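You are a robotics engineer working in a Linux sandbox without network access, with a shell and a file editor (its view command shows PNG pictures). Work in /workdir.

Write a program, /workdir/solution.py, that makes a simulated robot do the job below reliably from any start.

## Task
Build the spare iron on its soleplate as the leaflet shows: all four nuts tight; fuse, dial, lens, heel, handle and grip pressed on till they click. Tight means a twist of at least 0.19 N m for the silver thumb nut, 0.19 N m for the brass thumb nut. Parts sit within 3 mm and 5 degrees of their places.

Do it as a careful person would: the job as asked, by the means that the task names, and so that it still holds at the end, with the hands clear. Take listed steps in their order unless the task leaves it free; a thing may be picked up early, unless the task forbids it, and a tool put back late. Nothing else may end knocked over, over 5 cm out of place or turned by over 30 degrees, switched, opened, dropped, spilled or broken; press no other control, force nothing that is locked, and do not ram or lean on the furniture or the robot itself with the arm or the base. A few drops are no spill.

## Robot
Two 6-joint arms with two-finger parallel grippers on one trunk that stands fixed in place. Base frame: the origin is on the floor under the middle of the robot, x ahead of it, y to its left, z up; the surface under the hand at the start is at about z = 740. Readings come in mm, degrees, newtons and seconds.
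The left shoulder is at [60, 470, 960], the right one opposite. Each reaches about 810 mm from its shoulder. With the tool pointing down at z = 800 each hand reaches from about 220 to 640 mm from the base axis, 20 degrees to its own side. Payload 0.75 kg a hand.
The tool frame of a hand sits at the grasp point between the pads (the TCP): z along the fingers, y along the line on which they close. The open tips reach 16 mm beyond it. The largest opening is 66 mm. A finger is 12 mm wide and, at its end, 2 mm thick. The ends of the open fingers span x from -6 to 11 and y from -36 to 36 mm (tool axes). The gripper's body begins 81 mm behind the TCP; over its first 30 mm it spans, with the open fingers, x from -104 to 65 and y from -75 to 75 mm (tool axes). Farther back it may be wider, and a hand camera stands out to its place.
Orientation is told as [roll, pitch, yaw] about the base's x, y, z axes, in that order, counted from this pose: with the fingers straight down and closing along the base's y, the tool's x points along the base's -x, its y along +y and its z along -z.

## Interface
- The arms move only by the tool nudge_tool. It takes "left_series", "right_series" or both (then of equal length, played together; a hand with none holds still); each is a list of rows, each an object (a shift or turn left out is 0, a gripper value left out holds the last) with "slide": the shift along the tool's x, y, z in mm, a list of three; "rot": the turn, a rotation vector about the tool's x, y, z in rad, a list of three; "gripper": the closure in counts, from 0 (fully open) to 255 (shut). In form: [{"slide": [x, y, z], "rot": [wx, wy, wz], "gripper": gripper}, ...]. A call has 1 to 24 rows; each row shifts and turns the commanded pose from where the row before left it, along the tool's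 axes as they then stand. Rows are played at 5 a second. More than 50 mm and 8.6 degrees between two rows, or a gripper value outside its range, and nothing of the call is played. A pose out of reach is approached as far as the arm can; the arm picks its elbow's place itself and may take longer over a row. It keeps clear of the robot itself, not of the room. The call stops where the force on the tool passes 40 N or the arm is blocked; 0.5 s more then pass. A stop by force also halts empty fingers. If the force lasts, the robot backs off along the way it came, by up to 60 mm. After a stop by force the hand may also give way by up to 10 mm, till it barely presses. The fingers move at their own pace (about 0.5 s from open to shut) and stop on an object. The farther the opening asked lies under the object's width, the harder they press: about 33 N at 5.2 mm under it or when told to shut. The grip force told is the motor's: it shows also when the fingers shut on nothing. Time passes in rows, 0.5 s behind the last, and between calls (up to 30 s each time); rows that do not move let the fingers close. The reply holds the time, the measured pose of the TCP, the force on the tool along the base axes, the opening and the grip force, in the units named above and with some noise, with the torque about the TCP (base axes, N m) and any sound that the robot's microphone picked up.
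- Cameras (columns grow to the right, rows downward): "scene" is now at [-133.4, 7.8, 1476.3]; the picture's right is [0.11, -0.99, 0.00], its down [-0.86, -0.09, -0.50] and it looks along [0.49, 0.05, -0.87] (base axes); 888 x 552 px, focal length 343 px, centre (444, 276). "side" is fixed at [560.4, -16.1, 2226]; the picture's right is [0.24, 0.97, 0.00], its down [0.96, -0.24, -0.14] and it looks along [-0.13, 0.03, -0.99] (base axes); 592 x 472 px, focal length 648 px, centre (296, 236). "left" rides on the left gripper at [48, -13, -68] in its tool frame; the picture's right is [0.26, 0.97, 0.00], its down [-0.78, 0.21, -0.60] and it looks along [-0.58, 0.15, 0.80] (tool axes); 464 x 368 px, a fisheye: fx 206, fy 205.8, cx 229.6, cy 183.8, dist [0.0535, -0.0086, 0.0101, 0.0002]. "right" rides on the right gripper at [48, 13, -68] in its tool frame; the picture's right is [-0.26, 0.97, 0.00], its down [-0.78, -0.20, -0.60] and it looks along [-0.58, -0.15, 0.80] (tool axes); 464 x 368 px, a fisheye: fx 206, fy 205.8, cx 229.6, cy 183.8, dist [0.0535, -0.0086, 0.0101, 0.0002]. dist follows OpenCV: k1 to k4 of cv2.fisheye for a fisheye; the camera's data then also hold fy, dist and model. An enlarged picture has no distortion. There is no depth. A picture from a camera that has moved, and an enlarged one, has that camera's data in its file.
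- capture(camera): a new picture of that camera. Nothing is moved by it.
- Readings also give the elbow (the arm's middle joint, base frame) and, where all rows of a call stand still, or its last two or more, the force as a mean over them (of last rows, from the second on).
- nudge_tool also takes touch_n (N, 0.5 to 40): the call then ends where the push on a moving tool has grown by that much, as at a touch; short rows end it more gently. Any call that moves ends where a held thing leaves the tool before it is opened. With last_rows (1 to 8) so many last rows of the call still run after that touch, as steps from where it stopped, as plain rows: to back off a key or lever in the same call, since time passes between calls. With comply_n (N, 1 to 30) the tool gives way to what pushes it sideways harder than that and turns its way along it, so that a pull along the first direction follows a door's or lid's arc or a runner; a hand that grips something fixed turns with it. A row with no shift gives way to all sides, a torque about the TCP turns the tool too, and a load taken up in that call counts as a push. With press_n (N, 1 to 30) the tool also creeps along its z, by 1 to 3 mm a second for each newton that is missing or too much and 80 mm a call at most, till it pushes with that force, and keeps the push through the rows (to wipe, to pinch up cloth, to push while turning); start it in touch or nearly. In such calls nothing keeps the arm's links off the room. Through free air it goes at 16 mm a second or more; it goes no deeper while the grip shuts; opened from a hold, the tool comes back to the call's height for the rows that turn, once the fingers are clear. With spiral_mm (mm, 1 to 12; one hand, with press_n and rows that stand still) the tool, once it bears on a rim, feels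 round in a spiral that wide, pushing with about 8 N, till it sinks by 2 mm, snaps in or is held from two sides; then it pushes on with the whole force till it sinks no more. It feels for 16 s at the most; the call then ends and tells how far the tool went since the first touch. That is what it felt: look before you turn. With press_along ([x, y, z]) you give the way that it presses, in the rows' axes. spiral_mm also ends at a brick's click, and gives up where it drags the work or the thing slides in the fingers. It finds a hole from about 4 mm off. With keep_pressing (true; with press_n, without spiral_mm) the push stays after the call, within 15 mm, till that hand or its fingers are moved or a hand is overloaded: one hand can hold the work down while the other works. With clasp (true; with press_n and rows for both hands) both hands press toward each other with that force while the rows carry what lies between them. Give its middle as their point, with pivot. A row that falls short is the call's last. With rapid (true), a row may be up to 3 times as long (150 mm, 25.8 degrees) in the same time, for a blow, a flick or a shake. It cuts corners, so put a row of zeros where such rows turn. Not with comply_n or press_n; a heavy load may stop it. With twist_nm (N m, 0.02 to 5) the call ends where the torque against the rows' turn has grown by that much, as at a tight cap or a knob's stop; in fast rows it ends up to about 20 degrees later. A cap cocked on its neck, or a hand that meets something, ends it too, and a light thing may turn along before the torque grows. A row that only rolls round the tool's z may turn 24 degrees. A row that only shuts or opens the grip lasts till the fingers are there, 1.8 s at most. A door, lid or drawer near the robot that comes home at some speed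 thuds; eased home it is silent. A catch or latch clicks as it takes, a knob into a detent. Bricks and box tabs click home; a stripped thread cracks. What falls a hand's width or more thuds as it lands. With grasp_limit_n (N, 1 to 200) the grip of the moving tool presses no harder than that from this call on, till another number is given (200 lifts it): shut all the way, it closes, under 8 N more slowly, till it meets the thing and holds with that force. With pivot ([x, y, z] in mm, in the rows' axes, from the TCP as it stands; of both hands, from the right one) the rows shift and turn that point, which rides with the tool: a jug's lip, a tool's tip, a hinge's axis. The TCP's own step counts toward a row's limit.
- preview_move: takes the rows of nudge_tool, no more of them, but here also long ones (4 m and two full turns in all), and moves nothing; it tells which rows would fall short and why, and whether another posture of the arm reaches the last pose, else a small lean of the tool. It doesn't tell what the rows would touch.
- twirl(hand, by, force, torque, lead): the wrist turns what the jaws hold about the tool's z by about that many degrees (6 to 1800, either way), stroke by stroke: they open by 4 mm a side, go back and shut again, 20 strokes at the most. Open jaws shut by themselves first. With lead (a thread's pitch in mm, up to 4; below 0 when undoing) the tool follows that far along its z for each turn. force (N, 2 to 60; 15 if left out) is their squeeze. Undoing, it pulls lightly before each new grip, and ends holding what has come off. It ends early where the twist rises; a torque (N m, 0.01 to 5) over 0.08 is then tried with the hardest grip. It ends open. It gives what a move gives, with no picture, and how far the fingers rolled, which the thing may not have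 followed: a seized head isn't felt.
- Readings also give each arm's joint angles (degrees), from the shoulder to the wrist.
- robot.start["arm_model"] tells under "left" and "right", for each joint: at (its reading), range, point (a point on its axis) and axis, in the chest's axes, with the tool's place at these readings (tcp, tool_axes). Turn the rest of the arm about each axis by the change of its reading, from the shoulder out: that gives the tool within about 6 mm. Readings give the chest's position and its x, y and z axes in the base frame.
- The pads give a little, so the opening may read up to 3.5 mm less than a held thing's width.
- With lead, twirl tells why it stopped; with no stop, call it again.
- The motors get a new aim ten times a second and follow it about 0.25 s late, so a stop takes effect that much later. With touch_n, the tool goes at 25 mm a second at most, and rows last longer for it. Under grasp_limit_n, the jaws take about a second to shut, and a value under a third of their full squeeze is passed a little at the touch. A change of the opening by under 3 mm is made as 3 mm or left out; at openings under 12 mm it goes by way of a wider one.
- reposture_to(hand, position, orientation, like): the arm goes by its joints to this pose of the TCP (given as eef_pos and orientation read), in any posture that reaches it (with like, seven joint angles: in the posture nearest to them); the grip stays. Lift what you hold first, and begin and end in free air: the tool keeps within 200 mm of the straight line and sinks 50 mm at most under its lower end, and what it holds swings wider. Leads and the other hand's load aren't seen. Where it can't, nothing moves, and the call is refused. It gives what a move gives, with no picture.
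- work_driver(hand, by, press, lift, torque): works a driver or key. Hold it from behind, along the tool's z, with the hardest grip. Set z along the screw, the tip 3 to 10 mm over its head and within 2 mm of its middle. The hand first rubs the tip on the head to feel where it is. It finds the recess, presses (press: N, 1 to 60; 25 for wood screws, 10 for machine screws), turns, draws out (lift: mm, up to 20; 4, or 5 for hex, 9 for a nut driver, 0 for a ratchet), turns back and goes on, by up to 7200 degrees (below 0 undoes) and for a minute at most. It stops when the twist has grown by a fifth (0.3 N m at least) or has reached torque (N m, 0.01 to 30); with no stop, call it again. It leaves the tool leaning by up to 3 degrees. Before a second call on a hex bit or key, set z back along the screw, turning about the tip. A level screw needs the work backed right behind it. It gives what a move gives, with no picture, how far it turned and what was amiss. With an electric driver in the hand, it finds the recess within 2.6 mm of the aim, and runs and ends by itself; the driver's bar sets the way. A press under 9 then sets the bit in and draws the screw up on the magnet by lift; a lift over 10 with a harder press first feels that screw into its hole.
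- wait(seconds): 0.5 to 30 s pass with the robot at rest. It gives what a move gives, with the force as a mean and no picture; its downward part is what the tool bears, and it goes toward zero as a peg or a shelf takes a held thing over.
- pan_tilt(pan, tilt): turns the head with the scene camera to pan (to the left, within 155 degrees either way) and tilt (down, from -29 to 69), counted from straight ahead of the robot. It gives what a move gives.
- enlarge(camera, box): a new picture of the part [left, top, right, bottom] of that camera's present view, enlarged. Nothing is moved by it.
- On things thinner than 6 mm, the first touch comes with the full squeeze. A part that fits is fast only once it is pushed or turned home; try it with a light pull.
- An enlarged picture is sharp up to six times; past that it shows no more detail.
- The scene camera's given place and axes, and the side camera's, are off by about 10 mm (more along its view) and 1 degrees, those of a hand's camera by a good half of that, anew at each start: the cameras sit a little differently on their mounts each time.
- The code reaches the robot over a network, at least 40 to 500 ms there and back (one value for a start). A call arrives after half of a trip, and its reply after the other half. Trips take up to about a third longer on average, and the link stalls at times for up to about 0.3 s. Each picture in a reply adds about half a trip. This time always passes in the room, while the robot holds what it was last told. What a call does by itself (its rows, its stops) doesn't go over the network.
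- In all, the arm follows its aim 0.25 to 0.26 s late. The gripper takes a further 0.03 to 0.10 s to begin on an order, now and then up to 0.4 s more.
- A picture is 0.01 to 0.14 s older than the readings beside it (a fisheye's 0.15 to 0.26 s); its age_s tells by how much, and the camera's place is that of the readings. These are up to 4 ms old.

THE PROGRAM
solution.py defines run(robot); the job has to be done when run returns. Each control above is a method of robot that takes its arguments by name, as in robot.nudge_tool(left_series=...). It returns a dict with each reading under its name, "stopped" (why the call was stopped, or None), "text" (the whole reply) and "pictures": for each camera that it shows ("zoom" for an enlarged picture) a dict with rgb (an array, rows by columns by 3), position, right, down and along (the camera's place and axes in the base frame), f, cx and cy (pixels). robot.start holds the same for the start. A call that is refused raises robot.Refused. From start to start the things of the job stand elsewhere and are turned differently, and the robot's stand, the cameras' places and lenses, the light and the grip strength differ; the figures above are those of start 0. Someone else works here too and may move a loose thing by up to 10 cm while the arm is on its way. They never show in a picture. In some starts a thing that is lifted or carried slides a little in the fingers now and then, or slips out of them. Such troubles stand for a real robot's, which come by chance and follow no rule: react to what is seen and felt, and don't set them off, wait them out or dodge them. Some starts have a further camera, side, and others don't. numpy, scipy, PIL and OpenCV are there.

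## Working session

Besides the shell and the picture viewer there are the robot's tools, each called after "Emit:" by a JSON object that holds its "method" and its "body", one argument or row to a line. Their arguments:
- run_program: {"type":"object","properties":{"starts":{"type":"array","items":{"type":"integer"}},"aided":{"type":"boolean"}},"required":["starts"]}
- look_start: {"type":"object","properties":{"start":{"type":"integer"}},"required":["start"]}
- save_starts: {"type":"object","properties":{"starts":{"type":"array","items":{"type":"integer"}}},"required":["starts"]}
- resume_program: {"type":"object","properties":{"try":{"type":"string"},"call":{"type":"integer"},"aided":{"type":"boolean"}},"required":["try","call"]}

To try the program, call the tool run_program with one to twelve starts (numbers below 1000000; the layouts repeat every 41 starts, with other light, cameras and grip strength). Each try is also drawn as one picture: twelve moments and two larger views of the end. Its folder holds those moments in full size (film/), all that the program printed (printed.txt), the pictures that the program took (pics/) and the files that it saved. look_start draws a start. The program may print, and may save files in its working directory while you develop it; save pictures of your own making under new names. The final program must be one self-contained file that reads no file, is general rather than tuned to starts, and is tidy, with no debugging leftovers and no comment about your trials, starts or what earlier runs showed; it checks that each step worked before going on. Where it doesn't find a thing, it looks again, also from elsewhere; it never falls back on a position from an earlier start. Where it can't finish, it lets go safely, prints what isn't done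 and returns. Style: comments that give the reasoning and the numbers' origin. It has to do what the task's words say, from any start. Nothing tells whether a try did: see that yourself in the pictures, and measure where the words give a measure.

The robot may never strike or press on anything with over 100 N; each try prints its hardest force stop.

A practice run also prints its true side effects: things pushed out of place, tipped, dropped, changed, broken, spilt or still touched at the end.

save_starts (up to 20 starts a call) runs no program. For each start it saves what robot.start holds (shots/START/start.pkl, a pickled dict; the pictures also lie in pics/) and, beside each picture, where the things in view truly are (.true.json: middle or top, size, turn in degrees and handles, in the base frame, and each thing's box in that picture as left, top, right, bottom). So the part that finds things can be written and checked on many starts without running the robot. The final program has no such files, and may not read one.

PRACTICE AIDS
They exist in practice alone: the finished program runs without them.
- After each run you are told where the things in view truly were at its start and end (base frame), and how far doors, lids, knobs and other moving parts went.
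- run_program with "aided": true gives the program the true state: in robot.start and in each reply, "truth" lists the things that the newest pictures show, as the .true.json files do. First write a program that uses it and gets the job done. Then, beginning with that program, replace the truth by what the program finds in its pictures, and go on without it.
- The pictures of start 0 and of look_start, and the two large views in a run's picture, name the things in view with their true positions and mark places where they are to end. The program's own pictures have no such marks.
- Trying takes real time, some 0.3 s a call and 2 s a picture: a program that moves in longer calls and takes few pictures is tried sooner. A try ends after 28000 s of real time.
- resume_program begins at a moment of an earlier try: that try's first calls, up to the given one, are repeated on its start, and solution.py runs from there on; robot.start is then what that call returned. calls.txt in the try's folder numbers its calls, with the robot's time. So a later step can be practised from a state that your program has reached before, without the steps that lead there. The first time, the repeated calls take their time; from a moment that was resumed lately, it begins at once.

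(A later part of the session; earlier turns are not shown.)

Emit:
{"method": "run_program", "body": {
  "starts": [42,45,47,49,51,53,55,56,57,58,59,61],
  "aided": true
}}

```text
start 42: the program ran to its end; ended at 1933 s after 1196 calls; force stops 1, the hardest at 40 N; side effects: none; picture: runs/028_start42/film.png
truly, at the start (base frame, mm): brown heating element middle [402.0, 449.0, 758.0], turned -90.0 degrees; white insulating plate middle [490.0, 449.0, 758.0], turned -90.0 degrees; black pressure plate middle [638.0, 454.0, 757.0], turned 145.0 degrees; white spacer middle [402.0, 559.0, 747.0], turned 3.0 degrees; white spacer middle [456.0, 295.0, 756.0], turned -37.0 degrees; blue thermostat middle [578.0, 340.0, 768.0], turned -90.0 degrees; white terminal block middle [528.0, 283.0, 758.0], turned -172.0 degrees; teal skirt middle [574.0, -158.0, 760.0], turned 88.0 degrees; cream hood middle [424.0, -175.0, 767.0], turned -90.0 degrees; silver thumb nut middle [333.0, 317.0, 753.0], turned 126.0 degrees; silver thumb nut middle [399.0, 286.0, 753.0], turned 115.0 degrees; red fuse middle [508.0, 340.0, 755.0], turned -90.0 degrees; brass thumb nut middle [298.0, -373.0, 750.0], turned -92.0 degrees; brass thumb nut middle [307.0, -253.0, 753.0], turned 174.0 degrees; heat dial middle [470.0, -330.0, 754.0], turned -90.0 degrees; orange lamp lens middle [371.0, -315.0, 754.0], turned -67.0 degrees
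truly, at the end (base frame, mm): brown heating element middle [480.0, 88.0, 768.0], turned -91.0 degrees; white insulating plate middle [480.0, 88.0, 772.0], turned -91.0 degrees; black pressure plate middle [480.0, 88.0, 781.0], turned -91.0 degrees; white spacer middle [480.0, 59.0, 801.0], turned -70.0 degrees; white spacer middle [480.0, 139.0, 801.0], turned -80.0 degrees; blue thermostat middle [480.0, 100.0, 802.0], turned -91.0 degrees; white terminal block middle [481.0, 172.0, 776.0], turned 89.0 degrees; teal skirt middle [480.0, 90.0, 772.0], turned -91.0 degrees; cream hood middle [481.0, 92.0, 804.0], turned -90.0 degrees; silver thumb nut middle [480.0, 59.0, 787.0], turned 121.0 degrees; silver thumb nut middle [481.0, 139.0, 787.0], turned 139.0 degrees; red fuse middle [481.0, 172.0, 787.0], turned -92.0 degrees; brass thumb nut middle [481.0, 139.0, 819.0], turned 22.0 degrees; brass thumb nut middle [480.0, 59.0, 819.0], turned -137.0 degrees; heat dial middle [480.0, 100.0, 821.0], turned -90.0 degrees; orange lamp lens middle [481.0, 26.0, 820.0], turned 175.0 degrees
eleme:53 insul:48 press:109 silve:204 silve:199 termi:40 therm:42 space:46 space:47 fuse:58 skirt:106 hood:111 brass:212 brass:209 heel:135 lens:56 dial:42 handl:61 grip:82 cpu 77 mem 340

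start 45: the program ran to its end; ended at 2115 s after 1351 calls; force stops 0; side effects: none; picture: runs/028_start45/film.png
truly, at the start (base frame, mm): brown heating element middle [430.0, 504.0, 758.0], turned -89.0 degrees; white insulating plate middle [518.0, 505.0, 758.0], turned -89.0 degrees; black pressure plate middle [695.0, 495.0, 751.0], turned -45.0 degrees; white spacer middle [380.0, 406.0, 756.0], turned -179.0 degrees; white spacer middle [513.0, 305.0, 756.0], turned -163.0 degrees; blue thermostat middle [607.0, 398.0, 768.0], turned -89.0 degrees; white terminal block middle [567.0, 326.0, 758.0], turned -30.0 degrees; teal skirt middle [683.0, -146.0, 760.0], turned -5.0 degrees; cream hood middle [478.0, -142.0, 767.0], turned 95.0 degrees; silver thumb nut middle [435.0, 377.0, 753.0], turned -121.0 degrees; silver thumb nut middle [385.0, 317.0, 753.0], turned 141.0 degrees; red fuse middle [577.0, 443.0, 755.0], turned 90.0 degrees; brass thumb nut middle [375.0, -230.0, 753.0], turned -90.0 degrees; brass thumb nut middle [340.0, -291.0, 751.0], turned -109.0 degrees; heat dial middle [520.0, -280.0, 754.0], turned -90.0 degrees; orange lamp lens middle [477.0, -269.0, 754.0], turned -134.0 degrees
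truly, at the end (base frame, mm): brown heating element middle [532.0, 135.0, 768.0], turned -90.0 degrees; white insulating plate middle [532.0, 135.0, 772.0], turned -90.0 degrees; black pressure plate middle [532.0, 135.0, 781.0], turned -90.0 degrees; white spacer middle [533.0, 106.0, 801.0], turned 43.0 degrees; white spacer middle [533.0, 186.0, 801.0], turned 166.0 degrees; blue thermostat middle [532.0, 146.0, 802.0], turned -89.0 degrees; white terminal block middle [533.0, 218.0, 776.0], turned -90.0 degrees; teal skirt middle [533.0, 138.0, 772.0], turned -91.0 degrees; cream hood middle [532.0, 138.0, 804.0], turned -90.0 degrees; silver thumb nut middle [532.0, 187.0, 787.0], turned -94.0 degrees; silver thumb nut middle [532.0, 107.0, 787.0], turned 155.0 degrees; red fuse middle [533.0, 218.0, 787.0], turned 89.0 degrees; brass thumb nut middle [532.0, 107.0, 819.0], turned -154.0 degrees; brass thumb nut middle [532.0, 187.0, 819.0], turned -130.0 degrees; heat dial middle [532.0, 146.0, 821.0], turned -89.0 degrees; orange lamp lens middle [532.0, 73.0, 822.0], turned -53.0 degrees
eleme:58 insul:45 press:62 silve:200 silve:222 termi:43 therm:42 space:41 space:41 fuse:67 skirt:153 hood:118 brass:244 brass:219 heel:148 lens:61 dial:103 handl:107 grip:65 cpu 91 mem 344

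start 47: the program ran to its end; ended at 2605 s after 1690 calls; force stops 0; side effects: none; picture: runs/028_start47/film.png
truly, at the start (base frame, mm): brown heating element middle [402.0, 449.0, 758.0], turned -90.0 degrees; white insulating plate middle [490.0, 449.0, 758.0], turned -90.0 degrees; black pressure plate middle [632.0, 461.0, 757.0], turned 1.0 degrees; white spacer middle [323.0, 332.0, 756.0], turned 13.0 degrees; white spacer middle [473.0, 229.0, 747.0], turned 177.0 degrees; blue thermostat middle [549.0, 516.0, 768.0], turned 86.0 degrees; white terminal block middle [521.0, 272.0, 758.0], turned 20.0 degrees; teal skirt middle [593.0, -209.0, 760.0], turned 6.0 degrees; cream hood middle [424.0, -175.0, 767.0], turned -90.0 degrees; silver thumb nut middle [385.0, 340.0, 753.0], turned -90.0 degrees; silver thumb nut middle [364.0, 238.0, 751.0], turned -169.0 degrees; red fuse middle [649.0, 524.0, 747.0], turned 37.0 degrees; brass thumb nut middle [325.0, -280.0, 753.0], turned -90.0 degrees; brass thumb nut middle [325.0, -337.0, 753.0], turned -90.0 degrees; heat dial middle [421.0, -324.0, 754.0], turned 168.0 degrees; orange lamp lens middle [403.0, -375.0, 746.0], turned 12.0 degrees
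truly, at the end (base frame, mm): brown heating element middle [479.0, 89.0, 768.0], turned -91.0 degrees; white insulating plate middle [478.0, 89.0, 772.0], turned -91.0 degrees; black pressure plate middle [479.0, 89.0, 781.0], turned -90.0 degrees; white spacer middle [479.0, 141.0, 801.0], turned -45.0 degrees; white spacer middle [477.0, 61.0, 801.0], turned 174.0 degrees; blue thermostat middle [478.0, 101.0, 802.0], turned 89.0 degrees; white terminal block middle [479.0, 173.0, 776.0], turned 90.0 degrees; teal skirt middle [478.0, 92.0, 772.0], turned -91.0 degrees; cream hood middle [477.0, 94.0, 804.0], turned -91.0 degrees; silver thumb nut middle [479.0, 141.0, 787.0], turned -112.0 degrees; red fuse middle [479.0, 173.0, 787.0], turned 91.0 degrees; brass thumb nut middle [478.0, 61.0, 819.0], turned -17.0 degrees; brass thumb nut middle [479.0, 141.0, 819.0], turned -7.0 degrees; heat dial middle [424.0, -329.0, 765.0], turned 170.0 degrees; orange lamp lens middle [410.0, -372.0, 746.0], turned 13.0 degrees; teal heel rest middle [478.0, 184.0, 815.0], turned -87.0 degrees
Stopped Trouble('the lens could not be fitted')
eleme:44 insul:53 press:70 silve:171 silve:189 termi:39 therm:79 space:39 space:44 fuse:51 skirt:90 hood:134 brass:197 brass:203 heel:229 lens:FAIL903 cpu 437 mem 452

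start 49: the program ran to its end; ended at 2414 s after 1543 calls; force stops 3, the hardest at 40 N; side effects: none; picture: runs/028_start49/film.png
truly, at the start (base frame, mm): brown heating element middle [402.0, 299.0, 758.0], turned -90.0 degrees; white insulating plate middle [490.0, 299.0, 758.0], turned -90.0 degrees; black pressure plate middle [661.0, 300.0, 747.0], turned 99.0 degrees; white spacer middle [478.0, 171.0, 756.0], turned 174.0 degrees; white spacer middle [401.0, 114.0, 756.0], turned -39.0 degrees; blue thermostat middle [566.0, 214.0, 768.0], turned 30.0 degrees; white terminal block middle [572.0, 130.0, 758.0], turned -90.0 degrees; teal skirt middle [560.0, -328.0, 760.0], turned -90.0 degrees; cream hood middle [424.0, -325.0, 767.0], turned -90.0 degrees; silver thumb nut middle [274.0, 287.0, 745.0], turned -8.0 degrees; silver thumb nut middle [330.0, 144.0, 753.0], turned -69.0 degrees; red fuse middle [581.0, 374.0, 755.0], turned 47.0 degrees; brass thumb nut middle [325.0, -430.0, 753.0], turned -90.0 degrees; brass thumb nut middle [325.0, -487.0, 753.0], turned -90.0 degrees; heat dial middle [470.0, -480.0, 754.0], turned -90.0 degrees; orange lamp lens middle [364.0, -468.0, 754.0], turned -180.0 degrees
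truly, at the end (base frame, mm): brown heating element middle [481.0, -63.0, 768.0], turned -91.0 degrees; white insulating plate middle [480.0, -63.0, 772.0], turned -91.0 degrees; black pressure plate middle [480.0, -61.0, 781.0], turned -89.0 degrees; white spacer middle [481.0, -11.0, 801.0], turned 85.0 degrees; white spacer middle [480.0, -90.0, 801.0], turned -67.0 degrees; blue thermostat middle [481.0, -50.0, 802.0], turned -89.0 degrees; white terminal block middle [480.0, 21.0, 776.0], turned -90.0 degrees; teal skirt middle [481.0, -60.0, 772.0], turned -90.0 degrees; cream hood middle [480.0, -59.0, 804.0], turned -91.0 degrees; silver thumb nut middle [480.0, -90.0, 787.0], turned 103.0 degrees; silver thumb nut middle [481.0, -10.0, 787.0], turned 125.0 degrees; red fuse middle [480.0, 21.0, 787.0], turned -93.0 degrees; brass thumb nut middle [480.0, -90.0, 819.0], turned 3.0 degrees; brass thumb nut middle [481.0, -10.0, 819.0], turned 4.0 degrees; heat dial middle [481.0, -50.0, 821.0], turned -91.0 degrees; orange lamp lens middle [479.0, -124.0, 820.0], turned -123.0 degrees
eleme:53 insul:48 press:108 silve:252 silve:288 termi:49 therm:48 space:45 space:82 fuse:154 skirt:64 hood:58 brass:252 brass:222 heel:105 lens:124 dial:45 handl:58 grip:291 cpu 110 mem 337

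start 51: the program ran to its end; ended at 2072 s after 1262 calls; force stops 2, the hardest at 40 N; side effects: none; picture: runs/028_start51/film.png
truly, at the start (base frame, mm): brown heating element middle [452.0, 348.0, 758.0], turned -90.0 degrees; white insulating plate middle [540.0, 348.0, 758.0], turned -90.0 degrees; black pressure plate middle [598.0, 427.0, 757.0], turned -41.0 degrees; white spacer middle [377.0, 231.0, 756.0], turned -29.0 degrees; white spacer middle [486.0, 146.0, 756.0], turned 53.0 degrees; blue thermostat middle [674.0, 232.0, 768.0], turned -3.0 degrees; white terminal block middle [568.0, 168.0, 758.0], turned 133.0 degrees; teal skirt middle [610.0, -278.0, 760.0], turned -90.0 degrees; cream hood middle [474.0, -275.0, 767.0], turned -90.0 degrees; silver thumb nut middle [435.0, 240.0, 753.0], turned -90.0 degrees; silver thumb nut middle [337.0, 148.0, 750.0], turned -76.0 degrees; red fuse middle [557.0, 254.0, 755.0], turned -148.0 degrees; brass thumb nut middle [352.0, -381.0, 753.0], turned -148.0 degrees; brass thumb nut middle [375.0, -437.0, 753.0], turned -90.0 degrees; heat dial middle [527.0, -446.0, 754.0], turned -16.0 degrees; orange lamp lens middle [400.0, -295.0, 754.0], turned 132.0 degrees
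truly, at the end (base frame, mm): brown heating element middle [530.0, -11.0, 768.0], turned -91.0 degrees; white insulating plate middle [530.0, -11.0, 772.0], turned -91.0 degrees; black pressure plate middle [530.0, -10.0, 781.0], turned -89.0 degrees; white spacer middle [530.0, 41.0, 801.0], turned -103.0 degrees; white spacer middle [530.0, -38.0, 801.0], turned -28.0 degrees; blue thermostat middle [530.0, 2.0, 802.0], turned -90.0 degrees; white terminal block middle [530.0, 73.0, 776.0], turned 90.0 degrees; teal skirt middle [530.0, -8.0, 772.0], turned -90.0 degrees; cream hood middle [529.0, -5.0, 804.0], turned -89.0 degrees; silver thumb nut middle [530.0, -39.0, 787.0], turned 119.0 degrees; silver thumb nut middle [530.0, 41.0, 787.0], turned 58.0 degrees; red fuse middle [530.0, 73.0, 787.0], turned 89.0 degrees; brass thumb nut middle [530.0, 41.0, 819.0], turned -121.0 degrees; brass thumb nut middle [530.0, -39.0, 819.0], turned 27.0 degrees; heat dial middle [530.0, 2.0, 821.0], turned -90.0 degrees; orange lamp lens middle [530.0, -71.0, 820.0], turned 41.0 degrees
eleme:49 insul:39 press:51 silve:241 silve:240 termi:43 therm:48 space:40 space:41 fuse:65 skirt:59 hood:55 brass:318 brass:225 heel:204 lens:39 dial:45 handl:57 grip:132 cpu 93 mem 340

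start 53: the program ran to its end; ended at 1920 s after 1416 calls; force stops 1, the hardest at 40 N; side effects: none; picture: runs/028_start53/film.png
truly, at the start (base frame, mm): brown heating element middle [402.0, 399.0, 758.0], turned -90.0 degrees; white insulating plate middle [490.0, 399.0, 758.0], turned -90.0 degrees; black pressure plate middle [662.0, 417.0, 752.0], turned -130.0 degrees; white spacer middle [429.0, 308.0, 756.0], turned -100.0 degrees; white spacer middle [424.0, 237.0, 756.0], turned 103.0 degrees; blue thermostat middle [602.0, 302.0, 768.0], turned 35.0 degrees; white terminal block middle [572.0, 230.0, 758.0], turned -90.0 degrees; teal skirt middle [560.0, -228.0, 760.0], turned -90.0 degrees; cream hood middle [424.0, -225.0, 767.0], turned -90.0 degrees; silver thumb nut middle [469.0, 499.0, 752.0], turned 178.0 degrees; silver thumb nut middle [472.0, 249.0, 753.0], turned -25.0 degrees; red fuse middle [549.0, 293.0, 755.0], turned 41.0 degrees; brass thumb nut middle [325.0, -330.0, 753.0], turned -90.0 degrees; brass thumb nut middle [304.0, -400.0, 753.0], turned 127.0 degrees; heat dial middle [470.0, -380.0, 754.0], turned -90.0 degrees; orange lamp lens middle [429.0, -389.0, 754.0], turned -152.0 degrees
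truly, at the end (base frame, mm): brown heating element middle [483.0, 40.0, 768.0], turned -89.0 degrees; white insulating plate middle [483.0, 39.0, 772.0], turned -89.0 degrees; black pressure plate middle [483.0, 39.0, 781.0], turned -89.0 degrees; white spacer middle [484.0, 11.0, 801.0], turned 145.0 degrees; white spacer middle [482.0, 90.0, 801.0], turned 64.0 degrees; blue thermostat middle [483.0, 50.0, 802.0], turned 91.0 degrees; white terminal block middle [482.0, 123.0, 776.0], turned -90.0 degrees; teal skirt middle [483.0, 42.0, 772.0], turned -90.0 degrees; cream hood middle [484.0, 43.0, 804.0], turned -89.0 degrees; silver thumb nut middle [483.0, 11.0, 787.0], turned 69.0 degrees; silver thumb nut middle [482.0, 91.0, 787.0], turned -5.0 degrees; red fuse middle [482.0, 123.0, 787.0], turned 89.0 degrees; brass thumb nut middle [483.0, 11.0, 819.0], turned 65.0 degrees; brass thumb nut middle [482.0, 91.0, 819.0], turned -102.0 degrees; heat dial middle [483.0, 50.0, 821.0], turned -89.0 degrees; orange lamp lens middle [485.0, -23.0, 820.0], turned -7.0 degrees
eleme:45 insul:40 press:47 silve:177 silve:220 termi:54 therm:45 space:35 space:40 fuse:45 skirt:59 hood:113 brass:175 brass:276 heel:110 lens:252 dial:38 handl:42 grip:48 cpu 122 mem 414

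start 55: the program ran to its end; ended at 2909 s after 1756 calls; force stops 5, the hardest at 40 N; side effects: none; picture: runs/028_start55/film.png
truly, at the start (base frame, mm): brown heating element middle [452.0, 349.0, 758.0], turned -90.0 degrees; white insulating plate middle [540.0, 349.0, 758.0], turned -90.0 degrees; black pressure plate middle [633.0, 465.0, 753.0], turned 97.0 degrees; white spacer middle [322.0, 217.0, 747.0], turned -88.0 degrees; white spacer middle [512.0, 161.0, 756.0], turned -1.0 degrees; blue thermostat middle [759.0, 264.0, 760.0], turned 52.0 degrees; white terminal block middle [622.0, 180.0, 758.0], turned -90.0 degrees; teal skirt middle [610.0, -278.0, 760.0], turned -90.0 degrees; cream hood middle [474.0, -275.0, 767.0], turned -90.0 degrees; silver thumb nut middle [406.0, 213.0, 753.0], turned -111.0 degrees; silver thumb nut middle [338.0, 156.0, 750.0], turned -168.0 degrees; red fuse middle [599.0, 350.0, 755.0], turned 96.0 degrees; brass thumb nut middle [340.0, -393.0, 751.0], turned 150.0 degrees; brass thumb nut middle [346.0, -457.0, 753.0], turned 74.0 degrees; heat dial middle [515.0, -450.0, 754.0], turned 145.0 degrees; orange lamp lens middle [416.0, -403.0, 754.0], turned -167.0 degrees
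truly, at the end (base frame, mm): brown heating element middle [528.0, -10.0, 768.0], turned -90.0 degrees; white insulating plate middle [529.0, -11.0, 772.0], turned -90.0 degrees; black pressure plate middle [529.0, -9.0, 781.0], turned -89.0 degrees; white spacer middle [528.0, -39.0, 801.0], turned -52.0 degrees; white spacer middle [529.0, 41.0, 801.0], turned -72.0 degrees; blue thermostat middle [529.0, 2.0, 802.0], turned 91.0 degrees; white terminal block middle [529.0, 73.0, 776.0], turned -90.0 degrees; teal skirt middle [529.0, -9.0, 772.0], turned -90.0 degrees; cream hood middle [529.0, -5.0, 804.0], turned -88.0 degrees; silver thumb nut middle [529.0, -39.0, 787.0], turned -173.0 degrees; red fuse middle [529.0, 73.0, 787.0], turned 91.0 degrees; brass thumb nut middle [529.0, 41.0, 819.0], turned -19.0 degrees; brass thumb nut middle [529.0, -39.0, 819.0], turned -157.0 degrees; heat dial middle [529.0, 2.0, 821.0], turned -90.0 degrees; orange lamp lens middle [531.0, -71.0, 820.0], turned 105.0 degrees; teal heel rest middle [527.0, 85.0, 815.0], turned -92.0 degrees
eleme:49 insul:46 press:189 silve:250 silve:267 termi:93 therm:41 space:82 space:49 fuse:111 skirt:61 hood:68 brass:289 brass:301 heel:629 lens:109 dial:52 handl:54 grip:88 cpu 125 mem 338

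start 56: the program ran to its end; ended at 2254 s after 1473 calls; force stops 11, the hardest at 48 N; side effects: none; picture: runs/028_start56/film.png
truly, at the start (base frame, mm): brown heating element middle [452.0, 449.0, 758.0], turned -90.0 degrees; white insulating plate middle [540.0, 449.0, 758.0], turned -90.0 degrees; black pressure plate middle [595.0, 557.0, 754.0], turned 114.0 degrees; white spacer middle [506.0, 333.0, 756.0], turned -59.0 degrees; white spacer middle [322.0, 294.0, 747.0], turned -98.0 degrees; blue thermostat middle [698.0, 340.0, 760.0], turned -73.0 degrees; white terminal block middle [589.0, 299.0, 758.0], turned 90.0 degrees; teal skirt middle [610.0, -178.0, 760.0], turned -90.0 degrees; cream hood middle [474.0, -175.0, 767.0], turned -90.0 degrees; silver thumb nut middle [321.0, 481.0, 745.0], turned -94.0 degrees; silver thumb nut middle [527.0, 275.0, 753.0], turned -57.0 degrees; red fuse middle [747.0, 383.0, 747.0], turned -120.0 degrees; brass thumb nut middle [350.0, -282.0, 753.0], turned 136.0 degrees; brass thumb nut middle [337.0, -359.0, 750.0], turned 68.0 degrees; heat dial middle [529.0, -340.0, 754.0], turned 38.0 degrees; orange lamp lens middle [460.0, -337.0, 754.0], turned 132.0 degrees
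truly, at the end (base frame, mm): brown heating element middle [424.0, 301.0, 762.0], turned -135.0 degrees; white insulating plate middle [424.0, 301.0, 766.0], turned -135.0 degrees; black pressure plate middle [424.0, 301.0, 775.0], turned -135.0 degrees; white spacer middle [460.0, 336.0, 795.0], turned -161.0 degrees; blue thermostat middle [431.0, 309.0, 800.0], turned -137.0 degrees; white terminal block middle [483.0, 359.0, 770.0], turned 45.0 degrees; teal skirt middle [425.0, 301.0, 766.0], turned -135.0 degrees; cream hood middle [427.0, 303.0, 798.0], turned -135.0 degrees; silver thumb nut middle [403.0, 281.0, 781.0], turned -102.0 degrees; silver thumb nut middle [460.0, 337.0, 781.0], turned 105.0 degrees; red fuse middle [483.0, 359.0, 781.0], turned -136.0 degrees; brass thumb nut middle [460.0, 337.0, 813.0], turned 160.0 degrees; brass thumb nut middle [403.0, 281.0, 813.0], turned -137.0 degrees; heat dial middle [434.0, 312.0, 818.0], turned -136.0 degrees; orange lamp lens middle [380.0, 256.0, 814.0], turned 13.0 degrees; teal heel rest middle [490.0, 366.0, 809.0], turned -133.0 degrees
Stopped Trouble('the dial could not be fitted')
eleme:50 insul:42 press:58 silve:209 silve:220 termi:38 therm:106 space:51 space:40 fuse:50 skirt:95 hood:110 brass:234 brass:264 heel:139 lens:46 dial:FAIL430 cpu 188 mem 341

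start 57: the program ran to its end; ended at 2013 s after 1320 calls; force stops 0; side effects: none; picture: runs/028_start57/film.png
truly, at the start (base frame, mm): brown heating element middle [402.0, 398.0, 758.0], turned -90.0 degrees; white insulating plate middle [490.0, 398.0, 758.0], turned -90.0 degrees; black pressure plate middle [629.0, 441.0, 757.0], turned 42.0 degrees; white spacer middle [486.0, 257.0, 756.0], turned -39.0 degrees; white spacer middle [424.0, 238.0, 756.0], turned -55.0 degrees; blue thermostat middle [647.0, 308.0, 760.0], turned 108.0 degrees; white terminal block middle [572.0, 230.0, 758.0], turned -90.0 degrees; teal skirt middle [560.0, -228.0, 760.0], turned -90.0 degrees; cream hood middle [424.0, -225.0, 767.0], turned -90.0 degrees; silver thumb nut middle [418.0, 289.0, 753.0], turned 125.0 degrees; silver thumb nut middle [350.0, 190.0, 751.0], turned 21.0 degrees; red fuse middle [576.0, 344.0, 755.0], turned 6.0 degrees; brass thumb nut middle [579.0, -420.0, 751.0], turned 165.0 degrees; brass thumb nut middle [316.0, -377.0, 753.0], turned 75.0 degrees; heat dial middle [470.0, -380.0, 754.0], turned -90.0 degrees; orange lamp lens middle [382.0, -385.0, 754.0], turned 153.0 degrees
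truly, at the end (base frame, mm): brown heating element middle [479.0, 42.0, 768.0], turned -89.0 degrees; white insulating plate middle [478.0, 42.0, 772.0], turned -89.0 degrees; black pressure plate middle [478.0, 42.0, 781.0], turned -89.0 degrees; white spacer middle [478.0, 13.0, 801.0], turned 171.0 degrees; white spacer middle [478.0, 93.0, 801.0], turned -106.0 degrees; blue thermostat middle [479.0, 54.0, 802.0], turned 91.0 degrees; white terminal block middle [478.0, 125.0, 776.0], turned -90.0 degrees; teal skirt middle [479.0, 45.0, 772.0], turned -90.0 degrees; cream hood middle [479.0, 47.0, 804.0], turned -89.0 degrees; silver thumb nut middle [478.0, 93.0, 787.0], turned 138.0 degrees; silver thumb nut middle [479.0, 13.0, 787.0], turned 111.0 degrees; red fuse middle [478.0, 125.0, 787.0], turned -90.0 degrees; brass thumb nut middle [478.0, 93.0, 819.0], turned -54.0 degrees; brass thumb nut middle [479.0, 13.0, 819.0], turned 175.0 degrees; heat dial middle [479.0, 54.0, 821.0], turned -89.0 degrees; orange lamp lens middle [480.0, -19.0, 820.0], turned 79.0 degrees
eleme:50 insul:48 press:72 silve:201 silve:243 termi:37 therm:117 space:41 space:47 fuse:53 skirt:53 hood:50 brass:212 brass:253 heel:242 lens:58 dial:48 handl:71 grip:52 cpu 124 mem 337

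start 58: the program ran to its end; ended at 2347 s after 1317 calls; force stops 2, the hardest at 40 N; side effects: none; picture: runs/028_start58/film.png
truly, at the start (base frame, mm): brown heating element middle [402.0, 449.0, 758.0], turned -90.0 degrees; white insulating plate middle [490.0, 449.0, 758.0], turned -90.0 degrees; black pressure plate middle [654.0, 522.0, 753.0], turned -20.0 degrees; white spacer middle [280.0, 378.0, 748.0], turned 169.0 degrees; white spacer middle [432.0, 265.0, 756.0], turned 151.0 degrees; blue thermostat middle [662.0, 372.0, 760.0], turned -86.0 degrees; white terminal block middle [574.0, 260.0, 758.0], turned 9.0 degrees; teal skirt middle [560.0, -178.0, 760.0], turned -90.0 degrees; cream hood middle [424.0, -175.0, 767.0], turned -90.0 degrees; silver thumb nut middle [465.0, 550.0, 751.0], turned 162.0 degrees; silver thumb nut middle [498.0, 303.0, 753.0], turned -65.0 degrees; red fuse middle [659.0, 432.0, 747.0], turned -109.0 degrees; brass thumb nut middle [287.0, -365.0, 750.0], turned 176.0 degrees; brass thumb nut middle [315.0, -306.0, 753.0], turned -142.0 degrees; heat dial middle [438.0, -337.0, 754.0], turned 82.0 degrees; orange lamp lens middle [474.0, -294.0, 754.0], turned -87.0 degrees
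truly, at the end (base frame, mm): brown heating element middle [483.0, 87.0, 768.0], turned -92.0 degrees; white insulating plate middle [482.0, 87.0, 772.0], turned -92.0 degrees; black pressure plate middle [482.0, 87.0, 781.0], turned -92.0 degrees; white spacer middle [481.0, 59.0, 801.0], turned 21.0 degrees; white spacer middle [483.0, 138.0, 801.0], turned 166.0 degrees; blue thermostat middle [482.0, 98.0, 802.0], turned -92.0 degrees; white terminal block middle [484.0, 171.0, 776.0], turned 89.0 degrees; teal skirt middle [482.0, 90.0, 772.0], turned -91.0 degrees; cream hood middle [482.0, 92.0, 804.0], turned -91.0 degrees; silver thumb nut middle [482.0, 58.0, 787.0], turned 57.0 degrees; silver thumb nut middle [484.0, 138.0, 787.0], turned -39.0 degrees; red fuse middle [484.0, 171.0, 787.0], turned 88.0 degrees; brass thumb nut middle [484.0, 138.0, 819.0], turned 15.0 degrees; brass thumb nut middle [482.0, 58.0, 819.0], turned -50.0 degrees; heat dial middle [482.0, 98.0, 821.0], turned -90.0 degrees; orange lamp lens middle [480.0, 26.0, 820.0], turned -178.0 degrees
eleme:73 insul:52 press:69 silve:208 silve:213 termi:60 therm:47 space:57 space:60 fuse:67 skirt:134 hood:128 brass:232 brass:235 heel:311 lens:146 dial:55 handl:66 grip:60 cpu 102 mem 337

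start 59: the program ran to its end; ended at 2469 s after 1394 calls; force stops 0; side effects: none; picture: runs/028_start59/film.png
truly, at the start (base frame, mm): brown heating element middle [452.0, 399.0, 758.0], turned -90.0 degrees; white insulating plate middle [540.0, 398.0, 758.0], turned -90.0 degrees; black pressure plate middle [664.0, 373.0, 761.0], turned 174.0 degrees; white spacer middle [365.0, 296.0, 756.0], turned 1.0 degrees; white spacer middle [543.0, 222.0, 756.0], turned 156.0 degrees; blue thermostat middle [651.0, 284.0, 768.0], turned 113.0 degrees; white terminal block middle [639.0, 204.0, 758.0], turned 125.0 degrees; teal skirt middle [610.0, -228.0, 760.0], turned -90.0 degrees; cream hood middle [474.0, -225.0, 767.0], turned -90.0 degrees; silver thumb nut middle [435.0, 290.0, 753.0], turned -90.0 degrees; silver thumb nut middle [363.0, 250.0, 753.0], turned -167.0 degrees; red fuse middle [572.0, 500.0, 753.0], turned 162.0 degrees; brass thumb nut middle [363.0, -314.0, 753.0], turned 26.0 degrees; brass thumb nut middle [375.0, -387.0, 753.0], turned -90.0 degrees; heat dial middle [520.0, -380.0, 754.0], turned -90.0 degrees; orange lamp lens middle [412.0, -400.0, 754.0], turned -111.0 degrees
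truly, at the end (base frame, mm): brown heating element middle [527.0, 44.0, 768.0], turned -90.0 degrees; white insulating plate middle [527.0, 44.0, 772.0], turned -90.0 degrees; black pressure plate middle [528.0, 44.0, 781.0], turned -90.0 degrees; white spacer middle [527.0, 96.0, 801.0], turned -79.0 degrees; white spacer middle [526.0, 16.0, 801.0], turned 69.0 degrees; blue thermostat middle [527.0, 55.0, 802.0], turned 90.0 degrees; white terminal block middle [528.0, 128.0, 776.0], turned 90.0 degrees; teal skirt middle [527.0, 47.0, 772.0], turned -90.0 degrees; cream hood middle [527.0, 49.0, 804.0], turned -91.0 degrees; silver thumb nut middle [528.0, 95.0, 787.0], turned 122.0 degrees; silver thumb nut middle [527.0, 15.0, 787.0], turned 62.0 degrees; red fuse middle [528.0, 128.0, 787.0], turned 89.0 degrees; brass thumb nut middle [527.0, 15.0, 819.0], turned -25.0 degrees; brass thumb nut middle [528.0, 95.0, 819.0], turned -146.0 degrees; heat dial middle [527.0, 55.0, 821.0], turned -90.0 degrees; orange lamp lens middle [526.0, -17.0, 820.0], turned -169.0 degrees
eleme:57 insul:52 press:127 silve:297 silve:330 termi:46 therm:54 space:51 space:48 fuse:68 skirt:109 hood:110 brass:262 brass:304 heel:218 lens:54 dial:56 handl:51 grip:89 cpu 91 mem 341

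start 61: the program ran to its end; ended at 2192 s after 1392 calls; force stops 1, the hardest at 40 N; side effects: none; picture: runs/028_start61/film.png
truly, at the start (base frame, mm): brown heating element middle [452.0, 399.0, 758.0], turned -90.0 degrees; white insulating plate middle [540.0, 399.0, 758.0], turned -90.0 degrees; black pressure plate middle [700.0, 402.0, 751.0], turned -72.0 degrees; white spacer middle [497.0, 512.0, 747.0], turned 0.0 degrees; white spacer middle [346.0, 215.0, 756.0], turned -155.0 degrees; blue thermostat middle [548.0, 284.0, 768.0], turned 166.0 degrees; white terminal block middle [622.0, 230.0, 758.0], turned -90.0 degrees; teal skirt middle [610.0, -228.0, 760.0], turned -90.0 degrees; cream hood middle [474.0, -225.0, 767.0], turned -90.0 degrees; silver thumb nut middle [329.0, 417.0, 745.0], turned 3.0 degrees; silver thumb nut middle [420.0, 223.0, 753.0], turned 16.0 degrees; red fuse middle [605.0, 394.0, 755.0], turned 77.0 degrees; brass thumb nut middle [375.0, -330.0, 753.0], turned -90.0 degrees; brass thumb nut middle [361.0, -377.0, 753.0], turned -134.0 degrees; heat dial middle [520.0, -380.0, 754.0], turned -90.0 degrees; orange lamp lens middle [450.0, -446.0, 747.0], turned 176.0 degrees
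truly, at the end (base frame, mm): brown heating element middle [526.0, 45.0, 768.0], turned -90.0 degrees; white insulating plate middle [525.0, 45.0, 772.0], turned -90.0 degrees; black pressure plate middle [526.0, 44.0, 781.0], turned -90.0 degrees; white spacer middle [525.0, 17.0, 801.0], turned -67.0 degrees; white spacer middle [525.0, 96.0, 801.0], turned 159.0 degrees; blue thermostat middle [526.0, 56.0, 802.0], turned -90.0 degrees; white terminal block middle [526.0, 129.0, 776.0], turned -90.0 degrees; teal skirt middle [526.0, 47.0, 772.0], turned -90.0 degrees; cream hood middle [526.0, 50.0, 804.0], turned -89.0 degrees; silver thumb nut middle [526.0, 16.0, 787.0], turned 123.0 degrees; silver thumb nut middle [526.0, 96.0, 787.0], turned -42.0 degrees; red fuse middle [526.0, 129.0, 787.0], turned 89.0 degrees; brass thumb nut middle [526.0, 16.0, 819.0], turned -29.0 degrees; brass thumb nut middle [526.0, 96.0, 819.0], turned -54.0 degrees; heat dial middle [526.0, 56.0, 821.0], turned -90.0 degrees; orange lamp lens middle [527.0, -16.0, 820.0], turned 166.0 degrees
eleme:46 insul:38 press:62 silve:213 silve:319 termi:35 therm:50 space:57 space:42 fuse:50 skirt:190 hood:103 brass:209 brass:264 heel:144 lens:79 dial:41 handl:101 grip:80 cpu 96 mem 337
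```

```bash
cd /workdir; grep -n -v -E " (sight|hoist0|draw|neighbour|lookout|width) " runs/028_start56/notes.txt | sed -n '/STEP dial/,$p' | cut -c1-210 | head -80
```

```text
464:#1123 t1819 r STEP dial 
465:#1123 t1819 r route dial 3.1 1 14 [ 110. -165.    0.]
467:#1128 t1828 r examine dial [128] sup 0.71 n491 step [-0.5 -2.4  0.3] [1.5 0.  0.4]
468:#1136 t1839 r grasp dial -0.4 [-0.2 -0.2 -0.4] 61.4 [ 16.2  41.7  84.7  -0.8  52.3 -24.1]
471:#1138 t1842 r hoist  0.0 [ 0.6 -1.  -2.3] 486.6 490.5 None
472:#1139 t1842 r hold dial [129] sup 0.69 n300 step [-0.8  0.8  0.6] [ 0.2 -0.1 -0.1]
474:#1143 t1848 r hold dial [130] sup 0.72 n574 step [-0.  -0.  -0.1] [ 0.  -0.1 -0. ]
475:#1150 t1857 r route dial 0.1 0 76 False
477:#1155 t1868 l examine dial [131] sup 0.64 n489 step [-1.6 -0.7  1. ] [-0.2  0.  -0.1]
478:#1161 t1876 l grasp dial -0.6 [-0.1 -0.1 -0.6] 61.4 [-56.2  53.1  63.3  -5.5  55.5   4.1]
481:#1163 t1880 l hoist  0.0 [-1.2 -0.  -2.1] 543.8 572.2 None
482:#1164 t1880 l hold dial [132] sup 0.63 n297 step [-0.7 -0.2  0.1] [-0.   0.1 -0. ]
484:#1168 t1884 l hold dial [133] sup 0.66 n537 step [ 0.1  0.  -0.1] [-0.1  0.  -0.2]
485:#1168 t1884 l guide dial [134] sup 0.00 n0 step [0. 0. 0.] [0. 0. 0.]
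486:#1178 t1895 l entry dial 1.7 8.0 [0.7 0.1 1.7] 0.0
487:#1178 t1895 l seat dial 1.7 0.0 [0.7 0.1 1.7]
488:#1179 t1896 l push  12 [0.7 0.2 1.6] [4.1 5.9 8.8] None False
489:#1180 t1897 l push  20 [0.9 0.4 1.3] [ 7.2  9.3 14.6] None False
490:#1181 t1898 l push  28 [0.7 0.7 0.9] [ 3.6  4.6 16.9] None False
491:#1182 t1899 l push  36 [0.6 0.2 0.2] [ -6.1 -10.4  16.4] None True
493:#1188 t1904 l examine dial [135] sup 0.67 n486 step [1.1 1.4 6.8] [-0.2  0.2  0.2]
494:#1188 t1904 l check dial 2.3 6.9 0.1 True
496:#1192 t1909 l examine dial [136] sup 0.62 n470 step [ 0.8 -0.5  0.1] [-0.4  0.1 -0.1]
497:#1192 t1909 l check dial 2.7 7.0 0.4 True
499:#1196 t1915 l examine dial [137] sup 0.64 n471 step [-0.5  0.9 -0.6] [ 0.9 -0.2  0.1]
500:#1196 t1915 l check dial 2.7 6.4 0.5 True
501:#1196 t1915 l route dial 0.1 0 47 False
503:#1201 t1925 l examine dial [138] sup 0.69 n475 step [0.8 0.4 0.6] [ 0.7  0.3 -0.1]
504:#1206 t1934 l grasp dial 0.1 [0.6 0.  0.1] 61.4 [ -34.2   51.5   50.6  -11.1   70.1 -137.5]
507:#1209 t1939 l hoist  5.0 [ -6.8  -4.4 -19.6] 566.3 586.5 None
508:#1218 t1948 l TROUBLE dial the dial does not come up
509:#1232 t0 - survey  [] [] [1.6 0.5] [ 0.6 -1.5]
510:#1232 t0 - route dial 0.1 0 106 False
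512:#1236 t1969 l examine dial [139] sup 0.63 n482 step [ 0.7 -0.7 -0.6] [ 0.1 -1.6  0.1]
513:#1242 t1979 l grasp dial -1.1 [-0.6 -0.6 -1.1] 61.4 [-35.9  52.3  50.   -6.3  69.8   9. ]
520:#1249 t1987 l hoist  5.0 [ -3.3  -3.9 -14.2] 568.5 588.6 None
521:#1257 t1996 l TROUBLE dial the dial does not come up
522:#1271 t0 - search s005 dial 0.63/0.60 at [-11.   0.  80.] up [-0.  0.  1.]
523:#1271 t0 - survey  ['dial'] [] [1.7 0.5] [ 0.6 -1.5]
524:#1271 t0 - route dial 0.1 0 47 False
526:#1275 t2019 l examine dial [140] sup 0.58 n467 step [-0.6 -0.6  1.3] [-1.   1.   0.2]
527:#1281 t2029 l grasp dial -4.4 [-0.1  0.3 -4.4] 61.4 [ -34.1   51.7   52.4  -11.    69.5 -137.5]
528:#1283 t2032 l TROUBLE dial the part slipped out of the fingers
529:#1286 t2036 l TROUBLE dial the arm was stopped on its way (stopped in row 3 (left hand): the force on the tool passed its limit at 40 N (the readings are from after the stop); the commanded pose is now the 
530:#1288 t2039 l TROUBLE dial the arm was stopped on its way (stopped in row 6 (left hand): the force on the tool passed its limit at 40 N (the readings are from after the stop); the commanded pose is now the 
531:#1290 t2041 l TROUBLE dial the arm was stopped on its way (stopped in row 4 (left hand): the force on the tool passed its limit at 40 N (the readings are from after the stop); the commanded pose is now the 
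532:#1292 t2044 l TROUBLE dial the arm was stopped on its way (stopped in row 4 (left hand): the force on the tool passed its limit at 40 N (the readings are from after the stop); the commanded pose is now the 
533:#1294 t2046 l TROUBLE dial the arm was stopped on its way (stopped in row 4 (left hand): the force on the tool passed its limit at 40 N (the readings are from after the stop); the commanded pose is now the 
534:#1308 t0 - survey  [] [] [-23.3   9.6] [ 0.7 -1.4]
535:#1321 t0 - search s007 
536:#1321 t0 - survey  [] ['dial'] [-23.3   9.6] [ 0.7 -1.3]
538:#1325 t2076 l search s008 
540:#1329 t2082 l search s009 
542:#1333 t2090 l search s010 
544:#1337 t2096 l search s011 dial 0.42/0.17 at [-224.  -84.   16.] up [-0.1 -0.1  1. ]
545:#1337 t2096 l found by hand dial [-224.3  -84.1   16.3] [-0.1 -0.1  1. ]
546:#1337 t2096 l route dial 0.0 0 77 False
547:#1339 t2104 l TROUBLE dial the arm was stopped on its way (stopped in row 15 (left hand): the force on the tool passed its limit at 40 N (the readings are from after the stop); the commanded pose is now the
548:#1353 t0 - search s012 
549:#1353 t0 - survey  ['dial'] ['dial'] [-23.2   9.6] [ 0.7 -1.3]
550:#1353 t0 - route dial 0.0 0 77 False
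552:#1359 t2127 l examine dial [141] sup 0.09 n459 step [-1.  -7.1 -0.7] [-1.8  1.2  1.7]
553:#1359 t2127 l trial dial [142] sup 0.06 n300 step [ 0.6 -0.6  0. ] [-3.7 -0.3  0.9]
555:#1363 t2131 l examine dial [143] sup 0.09 n477 step [-5.3 -4.1 -0.9] [ 0.5  0.5 -5. ]
556:#1363 t2131 l trial dial [144] sup 0.13 n300 step [1.9 0.9 0.1] [ 2.3 -1.5 -1.3]
558:#1367 t2136 l examine dial [145] sup 0.10 n464 step [-10.3   6.4   0.8] [-1.1 -0.5 -3.2]
559:#1367 t2136 l trial dial [146] sup 0.10 n300 step [-0.1  0.9 -0.1] [6.  3.3 0.6]
560:#1369 t2142 l TROUBLE dial the arm was stopped on its way (stopped in row 12 (left hand): the force on the tool passed its limit at 40 N (the readings are from after the stop); the commanded pose is now the
561:#1383 t0 - search s013 
562:#1383 t0 - survey  ['dial'] ['dial'] [-22.9   8.3] [ 0.8 -1.3]
563:#1383 t0 - route dial 0.0 0 77 False
564:#1385 t2162 l TROUBLE dial the arm was stopped on its way (stopped in row 12 (left hand): the force on the tool passed its limit at 40 N (the readings are from after the stop); the commanded pose is now the
565:#1399 t0 - search s014 
566:#1399 t0 - survey  ['dial'] ['dial'] [-22.8   8.4] [ 0.7 -1.3]
567:#1399 t0 - route dial 0.0 0 77 False
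569:#1405 t2184 l examine dial [147] sup 0.08 n450 step [ 6.7 -4.8  0.2] [ 1.3 -0.1  3.2]
570:#1405 t2184 l trial dial [148] sup 0.07 n300 step [-0.2 -1.4  0.1] [-2.  -1.7  2. ]
572:#1409 t2188 l examine dial [149] sup 0.12 n475 step [ 0.8 -5.  -0.7] [-0.3  0.3  2.4]
573:#1409 t2188 l trial dial [150] sup 0.15 n300 step [0.5 0.4 0. ] [ 2.7 -2.   1. ]
575:#1413 t2193 l examine dial [151] sup 0.05 n473 step [ 1.1 -0.2 -0.2] [-0.1 -0.4 -2.6]
```

```bash
cd /workdir; grep -n -v -E " (sight|hoist0|hoist|draw|neighbour|lookout|width) " runs/028_start47/notes.txt | sed -n '/STEP lens/,$p' | cut -c1-200 | head -70
```

```text
470:#1173 t1692 l STEP lens 
471:#1173 t1692 l route lens 5.4 1 38 [   5.  -169.2    7.1]
473:#1178 t1705 r examine lens [125] sup 0.07 n286 step [ 0.2 -0.4 -0.1] [-0.6  5.7  0.9]
474:#1178 t1705 r trial lens [126] sup 0.28 n175 step [0.2 0.3 0. ] [3.4 7.  3.7]
476:#1183 t1715 r examine lens [127] sup 0.00 n0 step [0. 0. 0.] [0. 0. 0.]
477:#1183 t1715 r trial lens [128] sup 0.44 n300 step [-0.2 -0.   0.3] [ 0. -0. -0.]
478:#1183 t1715 r route lens 5.2 1 86 [ 333.5 -110.    14.7]
480:#1188 t1727 r examine lens [129] sup 0.47 n192 step [13.1  4.3 -6.7] [ 1.   0.2 -8.7]
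481:#1188 t1727 r trial lens [130] sup 0.23 n146 step [ 1.8  0.1 -0. ] [2.9 0.2 0. ]
482:#1188 t1727 r route lens 7.6 1 44 [ 335.  -114.2   14.7]
484:#1192 t1735 r examine lens [131] sup 0.00 n34 step [-0.  0. -0.] [-0.  0.  0.]
485:#1192 t1735 r trial lens [132] sup 0.31 n127 step [-0.  -0.3  0. ] [-0.4 -1.5  2.1]
487:#1196 t1742 r examine lens [133] sup 0.12 n237 step [ 1.8 -2.2 -1.9] [-0.8  0.1  0.3]
488:#1196 t1742 r trial lens [134] sup 0.43 n181 step [ 0. -0.  0.] [ 0.  0. -0.]
490:#1200 t1747 r examine lens [135] sup 0.00 n0 step [0. 0. 0.] [0. 0. 0.]
491:#1200 t1747 r trial lens [136] sup 0.44 n119 step [ 0. -0. -0.] [ 0. -0. -0.]
493:#1204 t1753 r examine lens [137] sup 0.13 n264 step [-4.4 -1.9 -3.2] [ 0.  -0.  -2.7]
494:#1204 t1753 r trial lens [138] sup 0.34 n224 step [0.7 1.  0. ] [-0.5 -0.8  6.6]
496:#1208 t1758 r examine lens [139] sup 0.14 n214 step [ 3.1 -0.9 -2. ] [-0.6  0.1  0.3]
497:#1208 t1758 r trial lens [140] sup 0.47 n139 step [ 0. -0. -0.] [-0.  0.  0.]
498:#1208 t1758 r TROUBLE lens the lens is not where it was
499:#1217 t0 - search s006 
500:#1217 t0 - survey  [] ['lens'] [1.6 1. ] [10.8 -4. ]
502:#1221 t1780 r search s007 
504:#1225 t1783 r search s008 lens 0.47/0.20 at [420.  69.  51.] up [-1. -0.  0.]
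505:#1225 t1783 r found by hand lens [419.8  69.3  50.9] [-1. -0.  0.]
506:#1225 t1783 r route lens 2.7 1 1 False
508:#1229 t1795 r examine lens [141] sup 0.13 n293 step [2.  3.4 6.9] [ 2.4 -0.2 -1.8]
509:#1229 t1795 r trial lens [142] sup 0.12 n78 step [-1.2  0.7 -0. ] [-2.  -2.1  1.1]
511:#1234 t1804 r examine lens [143] sup 0.17 n67 step [-8.6  7.8 -3.9] [ 0.2  0.8 -7.1]
512:#1234 t1804 r trial lens [144] sup 0.37 n52 step [0.1 0.1 0.1] [-0.2 -0.1  0. ]
513:#1234 t1804 r route lens 0.4 1 10 False
515:#1238 t1808 r examine lens [145] sup 0.03 n147 step [0.5 0.1 0.3] [ 0.2 -0.   0. ]
516:#1238 t1808 r trial lens [146] sup 0.09 n109 step [ 0.1 -0.2  0. ] [-0.4  1.   0.2]
518:#1243 t1818 r examine lens [147] sup 0.03 n168 step [-0.1  0.   0. ] [-0.   0.2 -0.1]
519:#1243 t1818 r trial lens [148] sup 0.06 n120 step [0.1 0.2 0. ] [ 0.5 -1.   1.1]
521:#1247 t1823 r examine lens [149] sup 0.01 n170 step [0.6 0.4 0.3] [ 0.1 -0.   0. ]
522:#1247 t1823 r trial lens [150] sup 0.02 n114 step [-0.8  0.4  0. ] [-0.7 -0.  -0.7]
524:#1252 t1832 r examine lens [151] sup 0.04 n168 step [-0.  -0.3 -0.2] [ 0.2  0.1 -0.1]
525:#1252 t1832 r trial lens [152] sup 0.12 n174 step [ 0.6 -0.   0. ] [-1.5 -0.4 -0. ]
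527:#1257 t1841 r examine lens [153] sup 0.02 n168 step [-1.4 -2.2 -2.3] [ 0.  -0.1 -0. ]
528:#1257 t1841 r trial lens [154] sup 0.07 n178 step [ 0.1 -0.4 -0. ] [-3.8 -0.6  0.6]
529:#1257 t1841 r TROUBLE lens the lens is not where it was
530:#1266 t0 - search s009 
531:#1266 t0 - survey  [] ['lens'] [1.6 1. ] [10.8 -4.2]
533:#1270 t1862 r search s010 
535:#1274 t1868 r search s011 
537:#1278 t1873 r search s012 lens 0.47/0.44 at [464. -69.  13.] up [-1.  -0.   0.1]
538:#1278 t1873 r found by hand lens [463.8 -69.   13.1] [-1.  -0.   0.1]
539:#1278 t1873 r route lens 1.4 1 1 False
541:#1282 t1883 r examine lens [155] sup 0.35 n273 step [  7.8   0.5 -14.8] [ 1.5 -5.3  5.8]
542:#1282 t1883 r trial lens [156] sup 0.28 n137 step [ 0.8 -0.  -0.1] [ 0.7 -0.5  1. ]
544:#1286 t1890 r examine lens [157] sup 0.07 n167 step [-0.3 -3.8 -2.5] [ 0.2  0.  -0.1]
545:#1286 t1890 r trial lens [158] sup 0.14 n157 step [-0.3  0.7 -0. ] [-0.1  4.8  3.1]
546:#1286 t1890 r route lens 1.4 1 1 False
548:#1290 t1896 r examine lens [159] sup 0.16 n165 step [-1.5 -5.9 -5.6] [-0.2  2.5 -0. ]
549:#1290 t1896 r trial lens [160] sup 0.45 n201 step [ 0. -0. -0.] [-0. -0.  0.]
551:#1294 t1902 r examine lens [161] sup 0.15 n165 step [ 1.8  0.3 -3.3] [-0.3  1.6  2.2]
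552:#1294 t1902 r trial lens [162] sup 0.40 n192 step [-0.   0.1 -0. ] [ 0.  0. -0.]
554:#1298 t1908 r examine lens [163] sup 0.26 n235 step [  0.8  18.3 -23.4] [-0.7 -5.8 -1.8]
555:#1298 t1908 r trial lens [164] sup 0.50 n199 step [-0.3  0.2 -0.5] [-0.3 -0.  -0.3]
557:#1299 t1913 r route lens 3.6 1 0 False
559:#1303 t1919 r examine lens [165] sup 0.06 n158 step [-2.5  0.6 -0.9] [ 0.  -0.2 -0.3]
560:#1303 t1919 r trial lens [166] sup 0.06 n115 step [-0.5  0.7  0. ] [-0.8 -2.7  0.8]
562:#1307 t1926 r examine lens [167] sup 0.15 n169 step [-7.3 -3.9  0.4] [-0.4  0.1 -0.2]
563:#1307 t1926 r trial lens [168] sup 0.49 n125 step [-0.   0.1 -0.1] [-0.   0.1 -0.2]
565:#1311 t1933 r examine lens [169] sup 0.53 n149 step [  1.4   8.  -16.8] [-2.  -0.1  1.1]
566:#1311 t1933 r trial lens [170] sup 0.59 n215 step [-0.3 -0.  -0.6] [-0.  -1.8 -0.2]
568:#1315 t1938 r examine lens [171] sup 0.14 n156 step [-2.7  6.9 -3.7] [-0.7 -1.   0. ]
569:#1315 t1938 r trial lens [172] sup 0.15 n131 step [-0.   0.1  0. ] [-0.1  0.7 -1.2]
```

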